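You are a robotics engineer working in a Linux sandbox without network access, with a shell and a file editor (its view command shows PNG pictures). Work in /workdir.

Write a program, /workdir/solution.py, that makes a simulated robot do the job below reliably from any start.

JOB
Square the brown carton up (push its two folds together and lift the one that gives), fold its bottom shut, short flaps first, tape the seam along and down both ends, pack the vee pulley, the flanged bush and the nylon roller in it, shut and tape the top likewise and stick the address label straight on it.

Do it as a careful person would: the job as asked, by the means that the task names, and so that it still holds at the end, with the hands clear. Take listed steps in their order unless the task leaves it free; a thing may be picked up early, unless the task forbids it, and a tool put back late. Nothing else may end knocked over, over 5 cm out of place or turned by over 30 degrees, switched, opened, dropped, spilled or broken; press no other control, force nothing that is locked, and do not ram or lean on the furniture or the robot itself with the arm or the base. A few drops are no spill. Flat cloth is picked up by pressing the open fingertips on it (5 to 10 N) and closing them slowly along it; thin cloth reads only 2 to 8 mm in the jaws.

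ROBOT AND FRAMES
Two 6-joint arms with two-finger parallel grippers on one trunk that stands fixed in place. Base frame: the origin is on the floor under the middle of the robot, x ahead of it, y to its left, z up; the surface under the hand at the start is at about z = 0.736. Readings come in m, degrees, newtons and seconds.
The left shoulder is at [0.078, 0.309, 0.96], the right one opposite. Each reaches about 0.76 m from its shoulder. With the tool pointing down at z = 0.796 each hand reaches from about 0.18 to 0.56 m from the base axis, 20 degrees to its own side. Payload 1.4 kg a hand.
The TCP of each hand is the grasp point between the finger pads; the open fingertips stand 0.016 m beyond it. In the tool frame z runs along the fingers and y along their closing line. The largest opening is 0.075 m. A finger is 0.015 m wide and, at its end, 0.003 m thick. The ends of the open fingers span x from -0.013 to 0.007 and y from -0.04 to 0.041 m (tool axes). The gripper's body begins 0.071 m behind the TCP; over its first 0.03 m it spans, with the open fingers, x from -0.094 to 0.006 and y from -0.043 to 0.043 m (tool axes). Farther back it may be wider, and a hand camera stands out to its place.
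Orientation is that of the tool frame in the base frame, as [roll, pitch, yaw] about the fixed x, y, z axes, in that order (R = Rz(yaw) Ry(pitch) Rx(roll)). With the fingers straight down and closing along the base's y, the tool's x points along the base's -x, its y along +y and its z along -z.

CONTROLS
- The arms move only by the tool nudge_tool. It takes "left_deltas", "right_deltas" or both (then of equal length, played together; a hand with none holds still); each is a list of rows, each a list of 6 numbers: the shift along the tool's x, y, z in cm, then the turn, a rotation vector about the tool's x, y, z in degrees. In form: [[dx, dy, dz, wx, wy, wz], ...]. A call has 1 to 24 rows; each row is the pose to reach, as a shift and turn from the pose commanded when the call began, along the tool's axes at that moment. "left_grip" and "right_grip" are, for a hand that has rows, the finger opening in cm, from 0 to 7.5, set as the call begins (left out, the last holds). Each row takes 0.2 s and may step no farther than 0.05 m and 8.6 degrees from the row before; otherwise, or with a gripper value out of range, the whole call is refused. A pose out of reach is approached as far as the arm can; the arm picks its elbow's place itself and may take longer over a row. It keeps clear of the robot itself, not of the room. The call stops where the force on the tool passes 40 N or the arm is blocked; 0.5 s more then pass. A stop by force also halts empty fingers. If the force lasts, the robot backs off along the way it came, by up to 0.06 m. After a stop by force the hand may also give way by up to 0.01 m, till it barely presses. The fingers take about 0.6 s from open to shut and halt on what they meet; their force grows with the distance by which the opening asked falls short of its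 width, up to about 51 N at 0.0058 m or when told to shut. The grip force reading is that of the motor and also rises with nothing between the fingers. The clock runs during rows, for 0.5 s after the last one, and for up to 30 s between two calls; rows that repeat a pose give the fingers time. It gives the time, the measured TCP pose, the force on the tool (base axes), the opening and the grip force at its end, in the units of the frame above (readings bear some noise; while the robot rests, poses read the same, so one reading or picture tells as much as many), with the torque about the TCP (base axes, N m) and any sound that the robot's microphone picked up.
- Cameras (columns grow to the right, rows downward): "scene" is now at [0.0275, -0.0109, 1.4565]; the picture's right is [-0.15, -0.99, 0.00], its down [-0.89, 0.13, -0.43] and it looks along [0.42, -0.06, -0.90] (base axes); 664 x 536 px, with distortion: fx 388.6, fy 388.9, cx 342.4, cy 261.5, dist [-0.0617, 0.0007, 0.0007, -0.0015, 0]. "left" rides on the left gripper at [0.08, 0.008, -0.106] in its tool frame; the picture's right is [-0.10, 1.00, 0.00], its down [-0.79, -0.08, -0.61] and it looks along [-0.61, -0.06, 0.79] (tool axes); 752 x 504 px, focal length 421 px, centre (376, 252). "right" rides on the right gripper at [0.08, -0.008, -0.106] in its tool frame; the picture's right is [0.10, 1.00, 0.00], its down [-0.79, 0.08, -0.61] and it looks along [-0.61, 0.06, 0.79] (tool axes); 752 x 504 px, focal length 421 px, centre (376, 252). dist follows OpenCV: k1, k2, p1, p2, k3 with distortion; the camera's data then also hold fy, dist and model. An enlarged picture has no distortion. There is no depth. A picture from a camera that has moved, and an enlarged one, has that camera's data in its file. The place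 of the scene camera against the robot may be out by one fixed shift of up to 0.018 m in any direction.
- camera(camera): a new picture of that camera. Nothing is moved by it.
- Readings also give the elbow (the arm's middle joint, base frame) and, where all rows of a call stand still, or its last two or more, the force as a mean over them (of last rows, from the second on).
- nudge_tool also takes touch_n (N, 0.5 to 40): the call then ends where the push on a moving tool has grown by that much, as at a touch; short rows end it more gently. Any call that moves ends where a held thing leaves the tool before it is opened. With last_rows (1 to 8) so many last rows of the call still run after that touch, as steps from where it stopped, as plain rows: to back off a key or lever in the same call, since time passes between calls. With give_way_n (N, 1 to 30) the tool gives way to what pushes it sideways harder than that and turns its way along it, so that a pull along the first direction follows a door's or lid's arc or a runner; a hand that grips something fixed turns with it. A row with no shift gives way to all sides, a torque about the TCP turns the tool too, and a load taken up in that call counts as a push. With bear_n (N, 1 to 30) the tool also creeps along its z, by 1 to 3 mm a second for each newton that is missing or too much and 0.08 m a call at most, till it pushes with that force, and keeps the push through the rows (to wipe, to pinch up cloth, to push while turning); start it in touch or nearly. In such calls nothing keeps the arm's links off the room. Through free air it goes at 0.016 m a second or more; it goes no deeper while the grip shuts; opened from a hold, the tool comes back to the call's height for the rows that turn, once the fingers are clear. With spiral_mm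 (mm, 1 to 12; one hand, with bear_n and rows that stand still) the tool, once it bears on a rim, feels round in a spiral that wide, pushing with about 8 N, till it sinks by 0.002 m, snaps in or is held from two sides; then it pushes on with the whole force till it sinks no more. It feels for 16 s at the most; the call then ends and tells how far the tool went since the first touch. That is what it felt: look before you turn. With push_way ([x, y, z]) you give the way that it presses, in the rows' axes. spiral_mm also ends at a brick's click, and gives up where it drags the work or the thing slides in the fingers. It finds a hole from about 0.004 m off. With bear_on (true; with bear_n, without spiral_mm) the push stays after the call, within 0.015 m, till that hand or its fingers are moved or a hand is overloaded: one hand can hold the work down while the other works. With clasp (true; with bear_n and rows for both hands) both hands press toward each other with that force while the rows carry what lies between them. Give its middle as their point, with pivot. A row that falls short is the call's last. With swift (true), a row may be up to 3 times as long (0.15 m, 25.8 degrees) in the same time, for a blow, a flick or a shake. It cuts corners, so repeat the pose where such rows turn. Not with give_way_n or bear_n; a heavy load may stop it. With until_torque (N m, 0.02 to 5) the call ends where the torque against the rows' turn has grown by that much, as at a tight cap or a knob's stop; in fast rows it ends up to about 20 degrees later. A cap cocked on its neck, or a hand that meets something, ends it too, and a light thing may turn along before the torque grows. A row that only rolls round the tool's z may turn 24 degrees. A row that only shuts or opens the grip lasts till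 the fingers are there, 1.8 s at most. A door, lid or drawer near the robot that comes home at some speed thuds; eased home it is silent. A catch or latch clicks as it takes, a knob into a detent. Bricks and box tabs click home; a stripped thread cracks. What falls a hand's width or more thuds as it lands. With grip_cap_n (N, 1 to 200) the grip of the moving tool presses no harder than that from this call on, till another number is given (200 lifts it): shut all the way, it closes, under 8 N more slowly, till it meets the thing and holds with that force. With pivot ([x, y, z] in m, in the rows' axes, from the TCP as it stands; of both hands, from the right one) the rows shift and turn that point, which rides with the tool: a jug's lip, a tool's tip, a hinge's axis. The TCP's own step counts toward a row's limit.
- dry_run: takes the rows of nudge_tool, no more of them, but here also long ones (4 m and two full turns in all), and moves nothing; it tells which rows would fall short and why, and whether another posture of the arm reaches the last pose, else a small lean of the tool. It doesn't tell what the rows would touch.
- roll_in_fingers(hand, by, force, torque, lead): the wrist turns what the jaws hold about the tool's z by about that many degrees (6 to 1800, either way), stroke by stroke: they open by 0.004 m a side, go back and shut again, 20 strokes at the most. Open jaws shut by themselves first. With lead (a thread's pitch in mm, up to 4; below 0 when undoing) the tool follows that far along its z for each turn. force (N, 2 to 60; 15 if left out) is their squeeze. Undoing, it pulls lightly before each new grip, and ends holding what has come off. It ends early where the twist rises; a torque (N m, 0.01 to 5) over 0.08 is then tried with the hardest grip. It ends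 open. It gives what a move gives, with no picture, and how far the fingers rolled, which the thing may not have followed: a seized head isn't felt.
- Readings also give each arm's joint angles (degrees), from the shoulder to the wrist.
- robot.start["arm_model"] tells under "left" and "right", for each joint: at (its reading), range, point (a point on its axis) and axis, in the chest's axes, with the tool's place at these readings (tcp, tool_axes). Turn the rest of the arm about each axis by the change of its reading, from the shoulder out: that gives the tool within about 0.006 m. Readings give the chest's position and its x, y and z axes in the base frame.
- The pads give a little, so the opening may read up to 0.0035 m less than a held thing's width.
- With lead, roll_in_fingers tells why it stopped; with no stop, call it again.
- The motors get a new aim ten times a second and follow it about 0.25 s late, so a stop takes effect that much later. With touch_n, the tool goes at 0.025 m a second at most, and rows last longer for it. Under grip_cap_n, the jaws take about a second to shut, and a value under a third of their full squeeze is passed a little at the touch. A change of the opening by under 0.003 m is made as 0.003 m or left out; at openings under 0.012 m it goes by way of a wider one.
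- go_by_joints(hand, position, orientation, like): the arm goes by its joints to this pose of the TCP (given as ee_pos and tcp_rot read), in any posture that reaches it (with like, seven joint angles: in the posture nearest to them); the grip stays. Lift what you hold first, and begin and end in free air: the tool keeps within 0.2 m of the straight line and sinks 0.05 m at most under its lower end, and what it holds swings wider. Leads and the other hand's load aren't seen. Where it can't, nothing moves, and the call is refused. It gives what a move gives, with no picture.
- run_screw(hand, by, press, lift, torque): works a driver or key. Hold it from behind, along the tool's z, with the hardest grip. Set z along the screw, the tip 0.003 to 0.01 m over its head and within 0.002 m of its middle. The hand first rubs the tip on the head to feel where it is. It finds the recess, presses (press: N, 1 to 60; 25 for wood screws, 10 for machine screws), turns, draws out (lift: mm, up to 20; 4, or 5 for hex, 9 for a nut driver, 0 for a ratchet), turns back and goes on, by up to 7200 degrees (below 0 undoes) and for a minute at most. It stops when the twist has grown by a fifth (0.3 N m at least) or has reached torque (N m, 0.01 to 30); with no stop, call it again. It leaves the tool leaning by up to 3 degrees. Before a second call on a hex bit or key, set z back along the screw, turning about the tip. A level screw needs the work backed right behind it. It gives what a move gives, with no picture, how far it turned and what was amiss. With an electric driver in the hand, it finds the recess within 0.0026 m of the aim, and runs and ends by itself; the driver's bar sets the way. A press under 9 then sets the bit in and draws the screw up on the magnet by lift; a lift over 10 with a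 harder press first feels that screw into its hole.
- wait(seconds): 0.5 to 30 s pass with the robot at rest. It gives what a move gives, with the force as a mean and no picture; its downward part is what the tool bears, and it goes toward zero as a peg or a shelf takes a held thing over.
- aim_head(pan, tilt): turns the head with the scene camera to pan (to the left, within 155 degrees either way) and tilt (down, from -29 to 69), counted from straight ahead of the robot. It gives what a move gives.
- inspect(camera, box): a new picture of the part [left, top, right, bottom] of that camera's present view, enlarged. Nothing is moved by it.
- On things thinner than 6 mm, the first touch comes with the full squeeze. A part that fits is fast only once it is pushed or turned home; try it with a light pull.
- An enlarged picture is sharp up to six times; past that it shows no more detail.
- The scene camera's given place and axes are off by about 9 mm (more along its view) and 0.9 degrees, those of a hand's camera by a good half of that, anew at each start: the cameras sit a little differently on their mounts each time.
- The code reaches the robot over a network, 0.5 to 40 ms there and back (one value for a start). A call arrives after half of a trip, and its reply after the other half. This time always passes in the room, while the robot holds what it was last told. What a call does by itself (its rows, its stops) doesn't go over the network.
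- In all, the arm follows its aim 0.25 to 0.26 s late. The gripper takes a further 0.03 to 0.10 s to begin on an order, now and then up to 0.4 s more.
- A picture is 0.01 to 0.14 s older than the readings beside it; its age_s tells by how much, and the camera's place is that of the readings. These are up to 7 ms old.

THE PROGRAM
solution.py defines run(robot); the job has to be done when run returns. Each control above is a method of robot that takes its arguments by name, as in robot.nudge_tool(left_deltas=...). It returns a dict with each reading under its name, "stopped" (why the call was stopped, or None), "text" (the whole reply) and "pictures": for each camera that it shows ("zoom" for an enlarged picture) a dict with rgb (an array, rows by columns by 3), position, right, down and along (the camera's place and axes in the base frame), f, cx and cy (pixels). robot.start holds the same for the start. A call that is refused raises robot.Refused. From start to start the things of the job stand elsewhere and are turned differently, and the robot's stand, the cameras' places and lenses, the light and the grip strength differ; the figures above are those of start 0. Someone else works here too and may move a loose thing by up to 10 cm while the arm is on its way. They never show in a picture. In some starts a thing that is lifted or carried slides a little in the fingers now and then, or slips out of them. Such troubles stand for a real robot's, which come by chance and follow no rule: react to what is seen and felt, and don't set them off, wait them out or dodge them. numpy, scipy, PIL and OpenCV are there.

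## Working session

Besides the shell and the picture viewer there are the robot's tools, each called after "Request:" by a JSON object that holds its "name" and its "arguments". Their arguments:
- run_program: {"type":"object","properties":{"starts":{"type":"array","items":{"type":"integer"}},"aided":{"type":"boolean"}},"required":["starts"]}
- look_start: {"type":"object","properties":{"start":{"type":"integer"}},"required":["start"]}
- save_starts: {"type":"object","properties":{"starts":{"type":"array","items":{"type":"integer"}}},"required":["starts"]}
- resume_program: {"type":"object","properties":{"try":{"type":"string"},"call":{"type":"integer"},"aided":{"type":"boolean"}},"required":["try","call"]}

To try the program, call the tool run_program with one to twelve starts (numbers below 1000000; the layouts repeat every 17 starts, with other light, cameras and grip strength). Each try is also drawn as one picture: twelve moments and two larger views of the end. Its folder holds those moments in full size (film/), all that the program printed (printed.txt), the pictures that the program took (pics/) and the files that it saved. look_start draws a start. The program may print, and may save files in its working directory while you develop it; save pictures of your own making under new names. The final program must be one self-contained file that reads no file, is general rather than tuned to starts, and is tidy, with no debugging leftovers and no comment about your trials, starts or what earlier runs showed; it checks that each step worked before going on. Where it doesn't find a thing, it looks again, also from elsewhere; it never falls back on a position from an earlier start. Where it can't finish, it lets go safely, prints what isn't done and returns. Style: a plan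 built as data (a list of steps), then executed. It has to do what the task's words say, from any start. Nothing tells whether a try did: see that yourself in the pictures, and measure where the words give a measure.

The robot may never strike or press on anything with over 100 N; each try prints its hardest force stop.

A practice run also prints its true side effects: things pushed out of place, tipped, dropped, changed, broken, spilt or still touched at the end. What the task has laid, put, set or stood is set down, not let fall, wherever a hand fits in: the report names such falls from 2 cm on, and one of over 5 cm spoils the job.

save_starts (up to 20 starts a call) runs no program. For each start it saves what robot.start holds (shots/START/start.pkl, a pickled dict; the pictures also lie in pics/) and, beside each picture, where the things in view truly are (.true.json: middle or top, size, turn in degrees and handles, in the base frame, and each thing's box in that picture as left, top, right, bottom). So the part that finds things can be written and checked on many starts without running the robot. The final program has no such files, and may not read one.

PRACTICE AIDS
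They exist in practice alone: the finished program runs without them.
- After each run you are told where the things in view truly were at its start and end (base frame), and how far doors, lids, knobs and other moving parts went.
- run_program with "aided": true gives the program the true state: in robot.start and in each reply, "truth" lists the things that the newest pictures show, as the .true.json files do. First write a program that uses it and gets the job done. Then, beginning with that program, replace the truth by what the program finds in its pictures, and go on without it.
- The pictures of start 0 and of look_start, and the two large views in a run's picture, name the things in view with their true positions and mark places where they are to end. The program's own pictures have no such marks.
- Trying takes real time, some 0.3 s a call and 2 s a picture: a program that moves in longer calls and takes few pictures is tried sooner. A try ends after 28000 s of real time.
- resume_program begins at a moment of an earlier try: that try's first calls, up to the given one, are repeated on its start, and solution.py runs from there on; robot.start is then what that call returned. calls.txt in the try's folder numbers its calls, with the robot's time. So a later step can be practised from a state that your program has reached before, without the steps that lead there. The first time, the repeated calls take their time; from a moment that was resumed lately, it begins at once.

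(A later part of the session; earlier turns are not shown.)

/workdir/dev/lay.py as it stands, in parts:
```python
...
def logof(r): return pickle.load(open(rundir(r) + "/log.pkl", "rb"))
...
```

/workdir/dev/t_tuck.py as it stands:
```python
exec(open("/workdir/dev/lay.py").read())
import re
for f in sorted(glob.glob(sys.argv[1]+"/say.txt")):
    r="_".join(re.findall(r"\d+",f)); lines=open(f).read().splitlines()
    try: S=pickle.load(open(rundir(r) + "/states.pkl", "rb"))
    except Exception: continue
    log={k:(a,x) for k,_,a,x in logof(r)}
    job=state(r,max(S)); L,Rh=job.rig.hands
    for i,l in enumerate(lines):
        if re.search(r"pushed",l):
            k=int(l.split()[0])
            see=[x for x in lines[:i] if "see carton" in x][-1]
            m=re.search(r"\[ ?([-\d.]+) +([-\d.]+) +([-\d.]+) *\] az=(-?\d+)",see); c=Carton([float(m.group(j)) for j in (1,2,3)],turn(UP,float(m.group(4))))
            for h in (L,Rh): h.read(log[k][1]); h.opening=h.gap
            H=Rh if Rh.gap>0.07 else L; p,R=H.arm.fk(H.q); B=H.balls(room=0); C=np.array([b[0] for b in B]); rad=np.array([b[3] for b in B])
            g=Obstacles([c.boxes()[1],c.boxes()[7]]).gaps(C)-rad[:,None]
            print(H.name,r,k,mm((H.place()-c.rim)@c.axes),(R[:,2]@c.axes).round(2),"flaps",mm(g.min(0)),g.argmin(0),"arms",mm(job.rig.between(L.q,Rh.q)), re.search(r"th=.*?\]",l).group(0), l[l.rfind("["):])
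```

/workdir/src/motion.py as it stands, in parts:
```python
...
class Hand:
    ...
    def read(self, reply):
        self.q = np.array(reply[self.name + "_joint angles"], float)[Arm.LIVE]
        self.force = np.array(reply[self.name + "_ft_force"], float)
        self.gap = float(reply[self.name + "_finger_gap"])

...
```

Request:
{"name": "run_program", "arguments": {"starts": [22,26,32,27,28,29], "aided": true}}

```text
start 22: the program ran to its end; ended at 1420 s after 723 calls; force stops 0; side effects: none; picture: runs/095_start22/film.png
truly, at the start (base frame, m): brown carton middle [0.365, -0.149, 0.738], turned -80.0 degrees; vee pulley middle [0.61, -0.086, 0.75], turned -20.0 degrees; brown carton inside top [0.324, -0.156, 0.815], turned -80.0 degrees; flanged bush middle [0.465, 0.014, 0.751], turned 117.0 degrees; nylon roller middle [0.327, 0.071, 0.752], turned 84.0 degrees; address label middle [0.592, 0.102, 0.811], turned -99.0 degrees; brown carton back bottom flap middle [0.306, -0.311, 0.747], turned to 0.0 degrees (shut 90.0, open 0.0); brown carton back wall middle [0.391, -0.296, 0.747], turned to 178.0 degrees (shut 90.0, open 0.0); brown carton front bottom flap middle [0.28, -0.164, 0.738], turned to 0.0 degrees (shut 90.0, open 0.0); brown carton left bottom flap middle [0.279, -0.133, 0.745], turned to 0.0 degrees (shut 90.0, open 0.0); brown carton left wall middle [0.36, -0.119, 0.745], turned to 2.0 degrees (shut 90.0, open 0.0); brown carton left top flap middle [0.441, -0.105, 0.745], turned to 0.0 degrees (shut 90.0, open 0.0); brown carton back top flap middle [0.476, -0.281, 0.747], turned to 0.0 degrees (shut 90.0, open 0.0); brown carton front top flap middle [0.45, -0.133, 0.738], turned to 0.0 degrees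 (shut 90.0, open 0.0); label feeder middle [0.624, 0.097, 0.774], turned -99.0 degrees; red tape gun middle [0.542, -0.516, 0.765], turned 34.0 degrees
truly, at the end (base frame, m): brown carton middle [0.384, -0.135, 0.786], turned 141.0 degrees; nylon roller middle [0.392, -0.047, 0.759], turned 85.0 degrees; address label middle [0.451, -0.045, 0.836], turned -131.0 degrees; top nut middle [0.354, 0.498, 0.743], turned 96.0 degrees; die spring middle [0.463, 0.469, 0.761], turned -84.0 degrees; backing plate middle [0.441, 0.587, 0.746], turned -87.0 degrees; headed punch middle [0.546, 0.543, 0.774], turned -84.0 degrees; punch block middle [0.543, 0.568, 0.75], turned -84.0 degrees; red tape gun middle [0.542, -0.52, 0.765], turned 34.0 degrees
truly, parts that move: brown carton back bottom flap turns from 90 (shut) to 0 (open) degrees: 0 at the start, -17.2 to 90.5 on the way, 90 at the end; brown carton back wall turns from 90 (shut) to 0 (open) degrees: 178 at the start, 45 to 178 on the way, 92.5 at the end; brown carton front bottom flap turns from 90 (shut) to 0 (open) degrees: 0 at the start, 0 to 90.5 on the way, 90 at the end; brown carton left bottom flap turns from 90 (shut) to 0 (open) degrees: 0 at the start, -6.4 to 157.2 on the way, 89.7 at the end; brown carton left wall turns from 90 (shut) to 0 (open) degrees: 2 at the start, 2 to 135 on the way, 87.5 at the end; brown carton left top flap turns from 90 (shut) to 0 (open) degrees: 0 at the start, -1.1 to 139.8 on the way, 90 at the end; brown carton back top flap turns from 90 (shut) to 0 (open) degrees: 0 at the start, -3.1 to 90.3 on the way, 90.3 at the end; brown carton front top flap turns from 90 (shut) to 0 (open) degrees: 0 at the start, -1.9 to 90.3 on the way, 90.2 at the end

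start 26: the program ran to its end; ended at 1246 s after 631 calls; force stops 0; side effects: none; picture: runs/095_start26/film.png
truly, at the start (base frame, m): brown carton middle [0.456, -0.157, 0.749], turned -87.0 degrees; vee pulley middle [0.459, 0.02, 0.761], turned -88.0 degrees; brown carton inside top [0.414, -0.159, 0.825], turned -87.0 degrees; flanged bush middle [0.425, 0.202, 0.762], turned 24.0 degrees; nylon roller middle [0.511, 0.093, 0.763], turned -66.0 degrees; address label middle [0.669, 0.163, 0.822], turned -121.0 degrees; brown carton left bottom flap middle [0.372, -0.131, 0.755], turned to 0.0 degrees (shut 90.0, open 0.0); brown carton front bottom flap middle [0.37, -0.162, 0.749], turned to 0.0 degrees (shut 90.0, open 0.0); top nut middle [0.504, 0.527, 0.754], turned 89.0 degrees; brown carton left wall middle [0.454, -0.127, 0.755], turned to 2.0 degrees (shut 90.0, open 0.0); brown carton back bottom flap middle [0.378, -0.311, 0.758], turned to 0.0 degrees (shut 90.0, open 0.0); strip guide middle [0.482, 0.683, 0.752], turned -85.0 degrees; brown carton left top flap middle [0.536, -0.122, 0.755], turned to 0.0 degrees (shut 90.0, open 0.0); die spring middle [0.608, 0.485, 0.772], turned -91.0 degrees; brown carton back wall middle [0.465, -0.306, 0.758], turned to 178.0 degrees (shut 90.0, open 0.0); brown carton front top flap middle [0.542, -0.152, 0.749], turned to 0.0 degrees (shut 90.0, open 0.0)
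truly, at the end (base frame, m): brown carton middle [0.431, -0.086, 0.797], turned 142.0 degrees; nylon roller middle [0.439, -0.003, 0.77], turned -77.0 degrees; address label middle [0.494, 0.003, 0.847], turned -129.0 degrees; die spring middle [0.608, 0.485, 0.772], turned -91.0 degrees; red tape gun middle [0.585, -0.508, 0.776], turned 28.0 degrees
truly, parts that move: brown carton left bottom flap turns from 90 (shut) to 0 (open) degrees: 0 at the start, -5.3 to 160.5 on the way, 89.7 at the end; brown carton front bottom flap turns from 90 (shut) to 0 (open) degrees: 0 at the start, -0.6 to 90.6 on the way, 90 at the end; brown carton left wall turns from 90 (shut) to 0 (open) degrees: 2 at the start, 2 to 135 on the way, 87.6 at the end; brown carton back bottom flap turns from 90 (shut) to 0 (open) degrees: 0 at the start, -18.1 to 90.5 on the way, 90 at the end; brown carton left top flap turns from 90 (shut) to 0 (open) degrees: 0 at the start, -1.5 to 139.8 on the way, 90 at the end; brown carton back wall turns from 90 (shut) to 0 (open) degrees: 178 at the start, 45 to 178 on the way, 92.4 at the end; brown carton front top flap turns from 90 (shut) to 0 (open) degrees: 0 at the start, -1.3 to 90.4 on the way, 90.2 at the end; brown carton back top flap turns from 90 (shut) to 0 (open) degrees: 0 at the start, -2 to 90.3 on the way, 90.3 at the end

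start 32: the program ran to its end; ended at 1418 s after 701 calls; force stops 0; side effects: none; picture: runs/095_start32/film.png
truly, at the start (base frame, m): brown carton middle [0.494, -0.17, 0.745], turned -57.0 degrees; vee pulley middle [0.344, -0.015, 0.757], turned 47.0 degrees; brown carton inside top [0.459, -0.193, 0.822], turned -57.0 degrees; flanged bush middle [0.392, 0.083, 0.758], turned 37.0 degrees; nylon roller middle [0.347, 0.16, 0.759], turned 145.0 degrees; address label middle [0.556, 0.063, 0.818], turned -102.0 degrees; brown carton left bottom flap middle [0.409, -0.189, 0.752], turned to 0.0 degrees (shut 90.0, open 0.0); brown carton front bottom flap middle [0.422, -0.217, 0.745], turned to 0.0 degrees (shut 90.0, open 0.0); top nut middle [0.378, 0.483, 0.75], turned 93.0 degrees; brown carton left wall middle [0.478, -0.145, 0.752], turned to 2.0 degrees (shut 90.0, open 0.0); die spring middle [0.485, 0.448, 0.768], turned -87.0 degrees; brown carton back bottom flap middle [0.504, -0.343, 0.754], turned to 0.0 degrees (shut 90.0, open 0.0); strip guide middle [0.347, 0.637, 0.749], turned -81.0 degrees; backing plate middle [0.47, 0.567, 0.753], turned -90.0 degrees; brown carton left top flap middle [0.547, -0.1, 0.752], turned to 0.0 degrees (shut 90.0, open 0.0); brown carton front top flap middle [0.567, -0.123, 0.745], turned to 0.0 degrees (shut 90.0, open 0.0)
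truly, at the end (base frame, m): brown carton middle [0.348, -0.173, 0.793], turned 131.0 degrees; nylon roller middle [0.371, -0.091, 0.766], turned 124.0 degrees; address label middle [0.431, -0.096, 0.843], turned -139.0 degrees; red tape gun middle [0.533, -0.596, 0.772], turned 26.0 degrees; brown carton front top flap middle [0.377, -0.148, 0.841], turned to 90.2 degrees (shut 90.0, open 0.0); brown carton left top flap middle [0.448, -0.173, 0.837], turned to 90.0 degrees (shut 90.0, open 0.0)
truly, parts that move: brown carton left bottom flap turns from 90 (shut) to 0 (open) degrees: 0 at the start, -4.3 to 157.7 on the way, 89.7 at the end; brown carton front bottom flap turns from 90 (shut) to 0 (open) degrees: 0 at the start, -1.1 to 90.5 on the way, 90 at the end; brown carton left wall turns from 90 (shut) to 0 (open) degrees: 2 at the start, 2 to 135 on the way, 87.5 at the end; brown carton back bottom flap turns from 90 (shut) to 0 (open) degrees: 0 at the start, -17.2 to 90.4 on the way, 90 at the end; brown carton left top flap turns from 90 (shut) to 0 (open) degrees: 0 at the start, -1.2 to 139.8 on the way, 90 at the end; brown carton front top flap turns from 90 (shut) to 0 (open) degrees: 0 at the start, -1.1 to 90.3 on the way, 90.2 at the end; brown carton back top flap turns from 90 (shut) to 0 (open) degrees: 0 at the start, -2 to 90.3 on the way, 90.3 at the end; brown carton back wall turns from 90 (shut) to 0 (open) degrees: 178 at the start, 45 to 178 on the way, 92.5 at the end

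start 27: the program ran to its end; ended at 1331 s after 682 calls; force stops 0; side effects: none; picture: runs/095_start27/film.png
truly, at the start (base frame, m): brown carton middle [0.444, -0.143, 0.75], turned -64.0 degrees; vee pulley middle [0.631, -0.001, 0.762], turned 40.0 degrees; brown carton inside top [0.406, -0.161, 0.826], turned -64.0 degrees; flanged bush middle [0.31, 0.046, 0.763], turned 29.0 degrees; nylon roller middle [0.485, 0.077, 0.764], turned -112.0 degrees; address label middle [0.642, 0.157, 0.823], turned -117.0 degrees; brown carton left bottom flap middle [0.356, -0.151, 0.756], turned to 0.0 degrees (shut 90.0, open 0.0); brown carton front bottom flap middle [0.366, -0.18, 0.75], turned to 0.0 degrees (shut 90.0, open 0.0); brown carton back bottom flap middle [0.431, -0.315, 0.759], turned to 0.0 degrees (shut 90.0, open 0.0); brown carton left wall middle [0.431, -0.115, 0.756], turned to 2.0 degrees (shut 90.0, open 0.0); top nut middle [0.416, 0.556, 0.755], turned 91.0 degrees; brown carton back wall middle [0.509, -0.277, 0.759], turned to 178.0 degrees (shut 90.0, open 0.0); brown carton left top flap middle [0.505, -0.079, 0.756], turned to 0.0 degrees (shut 90.0, open 0.0); brown carton front top flap middle [0.521, -0.105, 0.75], turned to 0.0 degrees (shut 90.0, open 0.0); die spring middle [0.522, 0.518, 0.773], turned -89.0 degrees; brown carton back top flap middle [0.587, -0.24, 0.759], turned to 0.0 degrees (shut 90.0, open 0.0)
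truly, at the end (base frame, m): brown carton middle [0.406, -0.127, 0.798], turned 140.0 degrees; nylon roller middle [0.417, -0.04, 0.771], turned -13.0 degrees; address label middle [0.472, -0.038, 0.848], turned -131.0 degrees; red tape gun middle [0.505, -0.521, 0.777], turned -5.0 degrees
truly, parts that move: brown carton left bottom flap turns from 90 (shut) to 0 (open) degrees: 0 at the start, -6.4 to 158.6 on the way, 89.7 at the end; brown carton front bottom flap turns from 90 (shut) to 0 (open) degrees: 0 at the start, -0.4 to 90.5 on the way, 90 at the end; brown carton back bottom flap turns from 90 (shut) to 0 (open) degrees: 0 at the start, -18.1 to 90.5 on the way, 90 at the end; brown carton left wall turns from 90 (shut) to 0 (open) degrees: 2 at the start, 2 to 135 on the way, 87.5 at the end; brown carton back wall turns from 90 (shut) to 0 (open) degrees: 178 at the start, 45 to 178 on the way, 92.5 at the end; brown carton left top flap turns from 90 (shut) to 0 (open) degrees: 0 at the start, -1.3 to 139.8 on the way, 90 at the end; brown carton front top flap turns from 90 (shut) to 0 (open) degrees: 0 at the start, -0.6 to 90.3 on the way, 90.2 at the end; brown carton back top flap turns from 90 (shut) to 0 (open) degrees: 0 at the start, -1.7 to 90.3 on the way, 90.3 at the end

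start 28: the program ran to its end; ended at 1529 s after 782 calls; force stops 0; side effects: none; picture: runs/095_start28/film.png
truly, at the start (base frame, m): vee pulley middle [0.536, 0.012, 0.749], turned -84.0 degrees; brown carton inside top [0.45, -0.142, 0.814], turned -104.0 degrees; flanged bush middle [0.382, 0.175, 0.75], turned -149.0 degrees; nylon roller middle [0.461, 0.062, 0.751], turned 162.0 degrees; address label middle [0.643, 0.116, 0.811], turned -96.0 degrees; top nut middle [0.468, 0.51, 0.742], turned 90.0 degrees; brown carton front bottom flap middle [0.407, -0.132, 0.737], turned to 0.0 degrees (shut 90.0, open 0.0); brown carton back bottom flap middle [0.371, -0.277, 0.746], turned to 0.0 degrees (shut 90.0, open 0.0); strip guide middle [0.443, 0.665, 0.741], turned -84.0 degrees; brown carton left bottom flap middle [0.417, -0.103, 0.744], turned to 0.0 degrees (shut 90.0, open 0.0); die spring middle [0.573, 0.47, 0.76], turned -90.0 degrees; backing plate middle [0.563, 0.59, 0.745], turned -93.0 degrees; brown carton back wall middle [0.455, -0.298, 0.746], turned to 178.0 degrees (shut 90.0, open 0.0); brown carton left wall middle [0.498, -0.123, 0.744], turned to 2.0 degrees (shut 90.0, open 0.0); headed punch middle [0.663, 0.535, 0.773], turned -90.0 degrees; headed punch middle [0.663, 0.585, 0.773], turned -90.0 degrees
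truly, at the end (base frame, m): brown carton middle [0.434, -0.115, 0.785], turned 147.0 degrees; nylon roller middle [0.439, -0.025, 0.759], turned 164.0 degrees; address label middle [0.492, -0.022, 0.835], turned -122.0 degrees; top nut middle [0.468, 0.51, 0.742], turned 90.0 degrees; die spring middle [0.573, 0.47, 0.76], turned -90.0 degrees; red tape gun middle [0.529, -0.52, 0.764], turned 5.0 degrees; backing plate middle [0.563, 0.59, 0.745], turned -93.0 degrees
truly, parts that move: brown carton front bottom flap turns from 90 (shut) to 0 (open) degrees: 0 at the start, -0.2 to 90.5 on the way, 90 at the end; brown carton back bottom flap turns from 90 (shut) to 0 (open) degrees: 0 at the start, -18 to 90.5 on the way, 90 at the end; brown carton left bottom flap turns from 90 (shut) to 0 (open) degrees: 0 at the start, -3.7 to 158.8 on the way, 89.7 at the end; brown carton back wall turns from 90 (shut) to 0 (open) degrees: 178 at the start, 45 to 178 on the way, 92.5 at the end; brown carton left wall turns from 90 (shut) to 0 (open) degrees: 2 at the start, 2 to 135 on the way, 87.5 at the end; brown carton left top flap turns from 90 (shut) to 0 (open) degrees: 0 at the start, -1.6 to 139.8 on the way, 90 at the end; brown carton front top flap turns from 90 (shut) to 0 (open) degrees: 0 at the start, -0.6 to 90.3 on the way, 90.2 at the end; brown carton back top flap turns from 90 (shut) to 0 (open) degrees: 0 at the start, -1.9 to 90.3 on the way, 90.3 at the end

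start 29: the program ran to its end; ended at 1468 s after 747 calls; force stops 0; side effects: none; picture: runs/095_start29/film.png
truly, at the start (base frame, m): brown carton middle [0.52, -0.141, 0.747], turned -87.0 degrees; vee pulley middle [0.545, 0.205, 0.759], turned -44.0 degrees; brown carton inside top [0.478, -0.143, 0.824], turned -87.0 degrees; flanged bush middle [0.379, 0.166, 0.76], turned -139.0 degrees; nylon roller middle [0.642, 0.016, 0.761], turned 109.0 degrees; address label middle [0.635, 0.12, 0.82], turned -87.0 degrees; brown carton front bottom flap middle [0.433, -0.145, 0.747], turned to 0.0 degrees (shut 90.0, open 0.0); brown carton left bottom flap middle [0.436, -0.115, 0.754], turned to 0.0 degrees (shut 90.0, open 0.0); brown carton back bottom flap middle [0.441, -0.295, 0.756], turned to 0.0 degrees (shut 90.0, open 0.0); brown carton left wall middle [0.518, -0.111, 0.754], turned to 2.0 degrees (shut 90.0, open 0.0); top nut middle [0.441, 0.531, 0.752], turned 93.0 degrees; brown carton back wall middle [0.527, -0.29, 0.756], turned to 178.0 degrees (shut 90.0, open 0.0); brown carton left top flap middle [0.6, -0.107, 0.754], turned to 0.0 degrees (shut 90.0, open 0.0); brown carton front top flap middle [0.606, -0.136, 0.747], turned to 0.0 degrees (shut 90.0, open 0.0); strip guide middle [0.408, 0.685, 0.751], turned -81.0 degrees; die spring middle [0.548, 0.496, 0.77], turned -87.0 degrees
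truly, at the end (base frame, m): brown carton middle [0.425, -0.155, 0.795], turned 146.0 degrees; nylon roller middle [0.43, -0.072, 0.768], turned 90.0 degrees; address label middle [0.488, -0.06, 0.845], turned -123.0 degrees; top nut middle [0.441, 0.531, 0.752], turned 93.0 degrees; die spring middle [0.548, 0.496, 0.77], turned -87.0 degrees; backing plate middle [0.532, 0.616, 0.755], turned -90.0 degrees; red tape gun middle [0.573, -0.552, 0.774], turned 12.0 degrees; headed punch middle [0.632, 0.616, 0.783], turned -87.0 degrees
truly, parts that move: brown carton front bottom flap turns from 90 (shut) to 0 (open) degrees: 0 at the start, -0.9 to 90.8 on the way, 90 at the end; brown carton left bottom flap turns from 90 (shut) to 0 (open) degrees: 0 at the start, -5.1 to 159.4 on the way, 89.7 at the end; brown carton back bottom flap turns from 90 (shut) to 0 (open) degrees: 0 at the start, -19.2 to 90.6 on the way, 90 at the end; brown carton left wall turns from 90 (shut) to 0 (open) degrees: 2 at the start, 2 to 135 on the way, 88.7 at the end; brown carton back wall turns from 90 (shut) to 0 (open) degrees: 178 at the start, 45 to 178 on the way, 91.3 at the end; brown carton left top flap turns from 90 (shut) to 0 (open) degrees: 0 at the start, -1 to 139.8 on the way, 90 at the end; brown carton front top flap turns from 90 (shut) to 0 (open) degrees: 0 at the start, -1 to 90.3 on the way, 90.2 at the end; brown carton back top flap turns from 90 (shut) to 0 (open) degrees: 0 at the start, -1 to 90.3 on the way, 90.3 at the end
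```

```bash
cd /workdir; cat dev/sum.sh; N=8 W=150 dev/sum.sh 095; python dev/t_tuck.py "runs/095*" | grep right | cut -c1-140; cat dev/tapes.py
```

```text
#!/bin/bash
# sum.sh FIRST [LAST]: failures and last step of runs
for n in $(seq $1 ${2:-$1}); do for d in /workdir/runs/$(printf %03d $n)_start*; do echo "## $(basename $d): $(grep '==' $d/say.txt | tail -1)"
awk '/==/{s=$3} /FAILED/ || (/ ! / && !/heard.: .(rip|snap)/ && !(/left the tool/ && (s==8||s==18))){print " #" s " " $0}' $d/say.txt | cut -c1-${W:-170} | head -${N:-8}; done; done
## 095_start22: 721 == 25 end t=1417
 #21 584 FAILED the gun has slipped in the fingers <- tape_seam run_gun
## 095_start26: 629 == 25 end t=1244
## 095_start27: 680 == 25 end t=1328
 #17 474 FAILED the fingers missed the nylon roller <- pack pick
## 095_start28: 780 == 25 end t=1526
 #18 480 ! nudge_tool stopped=None {'left hand out of reach, approached as far as the arm can': "row 1 (row 1: the arm can't take that pose from this 
 #18 482 FAILED an arm fell short <- fold_shorts let_go play
 #21 598 FAILED the tape does not run all the way <- tape_seam
 #21 666 FAILED the tape does not run all the way <- tape_seam
## 095_start29: 745 == 25 end t=1465
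 #2 121 FAILED the nylon roller has been moved <- make_room put_aside pick
 #5 195 ! nudge_tool stopped=None {'right hand out of reach, approached as far as the arm can': "row 1 (row 1: the arm can't take that pose from this 
 #5 197 FAILED an arm fell short <- stand_up let_go play
 #16 441 FAILED the fingers missed the flanged bush <- pack pick
 #21 602 FAILED the gun has slipped in the fingers <- tape_seam run_gun
## 095_start32: 699 == 25 end t=1415
 #2 106 ! nudge_tool stopped=stopped in row 4 (left hand): the held thing left the tool; the commanded pose is now the  {}
 #2 109 FAILED an arm was stopped <- make_room put_aside pick follow play
right 095_22 246 [119 -18 -40] [ 0.02  0.35 -0.94] flaps [ 3 30] [30 14] arms 92 th=92 [  0 149  -1 157] [11 -2 -7]
right 095_22 498 [112 -18 -36] [ 0.01  0.35 -0.94] flaps [ 1 29] [30 14] arms 83 th=92 [  1 140   0 135] [ 17  -4 -10]
right 095_26 233 [121 -17 -38] [ 0.02  0.35 -0.94] flaps [ 5 30] [30 14] arms 93 th=91 [ -1 145  -2 159] [ 10  -3 -11]
right 095_26 468 [113 -17 -32] [ 0.02  0.34 -0.94] flaps [ 3 28] [30 14] arms 86 th=92 [  1 140  -1 135] [ 17  -5 -17]
right 095_27 253 [121 -12 -36] [ 0.03  0.36 -0.93] flaps [ 4 25] [30 14] arms 90 th=90 [  0 146  -2 158] [ 10  -6 -11]
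right 095_27 519 [113 -18 -32] [ 0.03  0.35 -0.94] flaps [ 4 29] [30 14] arms 85 th=92 [  0 140   0 135] [ 16  -5 -15]
right 095_28 231 [121 -16 -35] [ 0.03  0.36 -0.93] flaps [ 5 29] [30 14] arms 93 th=90 [  0 146  -1 158] [ 10  -4 -14]
right 095_28 477 [112 -16 -35] [ 0.01  0.35 -0.94] flaps [ 1 27] [30 14] arms 83 th=92 [  1 140  -1 135] [ 17  -5 -13]
right 095_29 257 [120 -17 -37] [ 0.01  0.34 -0.94] flaps [ 7 30] [30 23] arms 92 th=90 [  1 151  -2 158] [ 12  -1 -13]
right 095_29 526 [116 -21 -30] [ 0.03  0.34 -0.94] flaps [ 7 31] [30 14] arms 87 th=91 [  1 140   0 135] [ 13  -2 -18]
right 095_32 261 [117 -19 -38] [ 0.03  0.35 -0.94] flaps [ 1 30] [30 14] arms 89 th=91 [  1 143  -6 157] [11 -1 -5]
right 095_32 519 [110 -18 -36] [ 0.01  0.35 -0.94] flaps [-1 30] [30 14] arms 82 th=92 [  1 140   0 135] [17 -2 -6]
#!/usr/bin/env python3
"""tapes.py RUN ... -> my/a.png: unfolded seams"""
import sys, glob, os, numpy as np
from PIL import Image, ImageDraw
fs = [f for n in sys.argv[1:] for f in sorted(glob.glob(f"/workdir/runs/{int(n):03d}_start*/tape*.png"))]
W = Image.new("RGB", (164 * min(10, len(fs)), 444 * ((len(fs) + 9) // 10)))
for j, f in enumerate(fs):
    im = Image.fromarray((255 * (np.array(Image.open(f)) / 255) ** 0.7).astype(np.uint8)); ImageDraw.Draw(im).text((2, 200), f.split("/")[-2].replace("start", "") + "\n" + f[-8:-4], fill="black")
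    W.paste(im, (j % 10 * 164, j // 10 * 444))
W.save("/workdir/my/a.png")
```

```bash
cd /workdir && awk '/== 18/,/== 22/' runs/095_start28/say.txt | grep -v "heard\|drift\|see gun" | cut -c1-175 | head -64; python - <<'EOF'
exec(open('/workdir/dev/lay.py').read())
for r,n in (("95_28",480),("95_29",195)):
  for k,name,a,x in logof(r):
    if n-2<=k<=n+1: print(k,name,{p:(np.round(v[-1],2).tolist() if isinstance(v,list) else v) for p,v in a.items()},x["left_joint angles"],x["right_joint angles"],[v for p,v in x.items() if "reach" in p])
EOF
python dev/tapes.py 95
```

```text
462 == 18 fold the top's short flaps t=876
464 see carton a=0.98 s=0.98 [ 0.453 -0.053  0.791] az=-34 nz=0 th=90 [  0   0   0 -61] err [-13  -1   6] 1.0 th -2 fl [-1  1  1 -1]
471 pushed [ 0.463 -0.047  0.785] az=-35 nz=0 th=92 [  1  -1  -1 134] gaps 75 3 lag [-42   6 -13] [ 4 -1 -1]
472 clamped [ 0.459 -0.045  0.785] az=-35 nz=0 th=92 [  1  -2  -1 135] gaps 39 3 lag [ -5  -2 -10] [ 7 -1 -1]
477 pushed [ 0.462 -0.047  0.785] az=-34 nz=0 th=92 [  1 140  -1 135] gaps 39 75 lag [ -8  -1 -11] [ 17  -5 -13]
478 clamped [ 0.469 -0.051  0.785] az=-33 nz=0 th=92 [  1 140  -1 135] gaps 38 38 lag [-14   0 -11] [ -4  -5 -12]
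480 ! nudge_tool stopped=None {'left hand out of reach, approached as far as the arm can': "row 1 (row 1: the arm can't take that pose from this posture; short by 0.0 m and 3.
481 at failure [ 0.469 -0.051  0.785] az=-33 nz=0 th=92 [  1 134  -1 128] gaps 55 55 lag [0 0 0] [ -4  -5 -12]
482 FAILED an arm fell short <- fold_shorts let_go play
491 see carton a=0.98 s=0.98 [ 0.454 -0.05   0.791] az=-34 nz=0 th=90 [  0 130   0 130]
493 see carton a=0.99 s=0.98 [ 0.453 -0.05   0.791] az=-34 nz=0 th=90 [ 0 85  0 85]
493 == 19 fold the top's first long flap t=946
495 see carton a=0.98 s=0.98 [ 0.454 -0.05   0.791] az=-34 nz=0 th=90 [ 0 85  0 85]
498 pinched [ 0.468 -0.052  0.785] az=-33 nz=0 th=92 [ 0 85 -1 82] gaps 3 75 lag [1 0 0] [ 0 -1  0]
501 holding [ 0.468 -0.052  0.785] az=-33 nz=0 th=92 [  0 101  -1  97] gaps 3 75 lag [1 0 0] [ -3  -2 -11]
502 32 [ 0.469 -0.051  0.785] az=-34 nz=0 th=92 [ 30 102  -1  97] gaps 3 75 lag [-25   8 -47] [ -3  -3 -10]
504 80 [ 0.474 -0.052  0.788] az=-35 nz=1 th=92 [70 89 -1 88] gaps 4 75 lag [-32   2 -62] [ 1 -3  3]
513 see carton a=0.98 s=0.98 [ 0.457 -0.052  0.791] az=-33 nz=0 th=90 [39 85  0 85]
513 == 20 fold the top's second long flap t=998
515 see carton a=0.98 s=0.98 [ 0.457 -0.051  0.791] az=-33 nz=0 th=90 [38 85  0 85]
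519 pinched [ 0.472 -0.051  0.785] az=-33 nz=0 th=92 [40 88  0 83] gaps 3 75 lag [ 1 -2  1] [ 1 -2 -1]
521 front down [ 0.472 -0.051  0.785] az=-33 nz=0 th=92 [90 90  0 90] gaps 3 0 lag [ 1 -2  1] [-19 -26 -42]
522 32 [ 0.472 -0.051  0.785] az=-33 nz=0 th=92 [90 90 31 90] gaps 3 0 lag [-22   5 -39] [-19 -26 -42]
523 80 [ 0.474 -0.053  0.79 ] az=-32 nz=3 th=92 [90 90 65 90] gaps 4 0 lag [-27   4 -54] [-24 -27 -42]
533 see carton a=0.99 s=0.98 [ 0.458 -0.05   0.791] az=-34 nz=0 th=90 [53 85 36 85]
533 == 21 tape the top t=1048
537 see carton a=0.99 s=0.98 [ 0.458 -0.05   0.791] az=-34 nz=0 th=90 [53 85 36 85]
539 front down [ 0.474 -0.05   0.785] az=-34 nz=0 th=92 [90 90 37 90] gaps 30 0 lag [0 1 2] [-16 -26 -41]
542 both down [ 0.474 -0.05   0.785] az=-34 nz=0 th=92 [90 90 89 90] gaps 40 0 lag [-32  -2 -38] [-16 -26 -41]
545 shut [ 0.474 -0.05   0.785] az=-34 nz=0 th=92 [90 90 89 90] gaps 40 0 lag [-63   3 -64] [-3  0 -1]
547 see carton a=0.98 s=0.70 [ 0.458 -0.05   0.791] az=-34 nz=0 th=90 [90 90 90 90] err [-16   0   5] -0.3 th -2 fl [0 0 1 0]
554 gun taken gap 21.8 roller [ 337 -244  -54] true [ 313 -360 -198] F [ 5. -0. -6.] [ 0.474 -0.05   0.785] az=-34 nz=0 th=92 [90 90 89 90]
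557 gun ready gap 21.8 roller [150   1 -33] true [147   3 -29] F [ 1.  1. -3.] [ 0.474 -0.05   0.785] az=-34 nz=0 th=92 [90 90 89 90]
563 gun far end gap 21.8 roller [ 32 -10   8] true [29 -8 13] F [2. 2. 2.] [ 0.474 -0.05   0.785] az=-34 nz=0 th=92 [90 90 90 90]
571 gun seam gap 21.8 roller [-131    2  -20] true [-135    0  -24] F [ 0.  1. -2.] [ 0.474 -0.05   0.785] az=-34 nz=0 th=92 [90 90 90 90]
574 gun near end gap 21.8 roller [-112   -1  -54] true [-121    3  -56] F [-6. -0. -1.] [ 0.474 -0.05   0.785] az=-34 nz=0 th=92 [90 90 90 90]
575 gun cut gap 21.8 roller [-110   -1  -60] true [-120   -1  -63] F [-7. -0. -7.] [ 0.474 -0.05   0.785] az=-34 nz=0 th=92 [90 90 90 90]
577 lift off [[-0.02, -0.53, -0.85], [-0.11, -0.51, -0.85]]
577 lifted [ 0.474 -0.05   0.785] az=-34 nz=0 th=92 [90 90 90 90] gaps 0 22 lag [4 1 4] [ 0  7 39]
584 gun laid gap 21.8 roller [ 332 -242  -69]
590 see carton a=0.96 s=0.98 [ 0.459 -0.05   0.791] az=-34 nz=0 th=90 [90 90 90 90]
592 tape [1 1 1 1 1 1 1 1 1 1 1]
595 tape [1 0 0]
597 at failure None gaps 0 75 lag [-1 -2 -3] [ 1 -1  0]
598 FAILED the tape does not run all the way <- tape_seam
604 see carton a=0.98 s=0.98 [ 0.458 -0.05   0.791] az=-34 nz=0 th=90 [81 90 85 90]
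606 front down [ 0.474 -0.049  0.785] az=-34 nz=0 th=92 [90 90 90 90] gaps 0 0 lag [-1  0  0] [-17 -26 -41]
609 both down [ 0.474 -0.049  0.785] az=-34 nz=0 th=92 [90 90 90 90] gaps 40 0 lag [-30   6 -37] [-16 -28 -41]
612 shut [ 0.474 -0.049  0.785] az=-34 nz=0 th=92 [90 90 90 90] gaps 40 0 lag [-61   9 -63] [-1  0 -1]
614 see carton a=0.97 s=0.67 [ 0.459 -0.05   0.791] az=-34 nz=0 th=90 [90 90 90 90] err [-15  -1   5] -0.3 th -2 fl [0 0 0 0]
621 gun taken gap 21.8 roller [ 336 -243  -55] true [ 311 -358 -197] F [-0. -0. -6.] [ 0.474 -0.049  0.785] az=-33 nz=0 th=92 [90 90 90 90]
624 gun ready gap 21.8 roller [150   1 -36] true [149   2 -30] F [-2. -1. -3.] [ 0.474 -0.049  0.785] az=-33 nz=0 th=92 [90 90 90 90]
630 gun far end gap 21.8 roller [34 -8  8] true [32 -7 13] F [3. 1. 2.] [ 0.474 -0.049  0.785] az=-33 nz=0 th=92 [90 90 90 90]
638 gun seam gap 21.8 roller [-130    1  -21] true [-136   -2  -23] F [ 1. -2. -1.] [ 0.474 -0.049  0.785] az=-33 nz=0 th=92 [90 90 90 90]
641 gun near end gap 21.8 roller [-112    0  -56] true [-121    0  -58] F [-5. -1. -2.] [ 0.474 -0.049  0.785] az=-34 nz=0 th=92 [90 90 90 90]
642 gun cut gap 21.8 roller [-110    0  -61] true [-121   -1  -64] F [-7.  3. -8.] [ 0.474 -0.049  0.785] az=-34 nz=0 th=92 [90 90 90 90]
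643 gun cut gap 21.8 roller [-111    3  -58] true [-121    2  -60] F [-7. -0. -3.] [ 0.474 -0.049  0.785] az=-34 nz=0 th=92 [90 90 90 90]
645 lift off [[-0.03, -0.53, -0.85], [-0.11, -0.51, -0.85]]
645 lifted [ 0.473 -0.049  0.785] az=-33 nz=0 th=92 [90 90 90 90] gaps 0 22 lag [4 1 5] [ 0  6 39]
652 gun laid gap 21.8 roller [ 331 -245  -70]
658 see carton a=0.97 s=0.98 [ 0.458 -0.05   0.791] az=-34 nz=0 th=90 [90 90 90 90]
660 tape [1 1 1 1 1 1 1 1 1 1 1]
663 tape [0 0 0]
665 at failure None gaps 0 75 lag [-2  2  0] [ 1 -2 -1]
478 nudge_tool {'grip_cap_n': 20, 'right_deltas': [-0.62, 5.21, -0.14, -6.66, 0.06, 1.42], 'right_grip': 2.4} [43.7, 38.2, 0.0, 92.3, 38.8, 86.1, -79.5] [21.3, 49.9, 0.0, 72.4, 37.1, 78.0, -36.4] []
479 wait {'seconds': 12} [43.7, 38.2, 0.0, 92.3, 38.9, 86.1, -79.5] [21.3, 49.9, 0.0, 72.4, 37.1, 78.0, -36.4] []
480 nudge_tool {'left_deltas': [0.0, 0.0, 0.0, 0.0, 0.0, 0.0], 'left_grip': 5.5, 'right_deltas': [0.0, 0.0, 0.0, 0.0, 0.0, 0.0], 'right_grip': 5.5} [43.6, 38.1, 0.0, 92.3, 38.8, 86.3, -79.5] [21.4, 49.9, 0.0, 72.4, 37.1, 78.0, -36.4] ["row 1 (row 1: the arm can't take that pose from this posture; short by 0.0 m and 3.0 degrees)"]
481 go_by_joints {'hand': 'left', 'position': 0.81, 'like': -79.5, 'orientation': 56.07} [43.6, 38.1, 0.0, 92.3, 38.8, 86.3, -79.5] [21.4, 49.9, 0.0, 72.4, 37.1, 78.0, -36.4] []
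193 nudge_tool {'right_deltas': [-9.0, -15.67, 4.38, -39.81, -19.96, -39.55]} [-25.5, -10.0, 0.0, 99.3, 60.8, 89.8, -0.6] [37.3, 33.1, 0.0, 50.9, 81.7, 91.0, -101.5] []
194 nudge_tool {'right_deltas': [-0.35, -4.69, 7.32, 0.07, -1.34, 0.51]} [-25.5, -10.0, 0.0, 99.3, 60.8, 89.8, -0.6] [38.3, 50.3, 0.0, 32.4, 79.7, 89.7, -100.4] []
195 nudge_tool {'right_deltas': [0.0, 0.0, 0.0, 0.0, 0.0, 0.0], 'right_grip': 7.5} [-25.5, -10.0, 0.0, 99.3, 60.8, 89.8, -0.6] [38.2, 50.2, 0.0, 32.4, 79.4, 89.6, -100.4] ["row 1 (row 1: the arm can't take that pose from this posture; short by 0.0 m and 4.0 degrees)"]
196 go_by_joints {'hand': 'right', 'position': 0.99, 'like': -100.4, 'orientation': -41.78} [-25.5, -10.0, 0.0, 99.3, 60.8, 89.8, -0.6] [38.2, 50.2, 0.0, 32.5, 79.4, 89.6, -100.4] []
```

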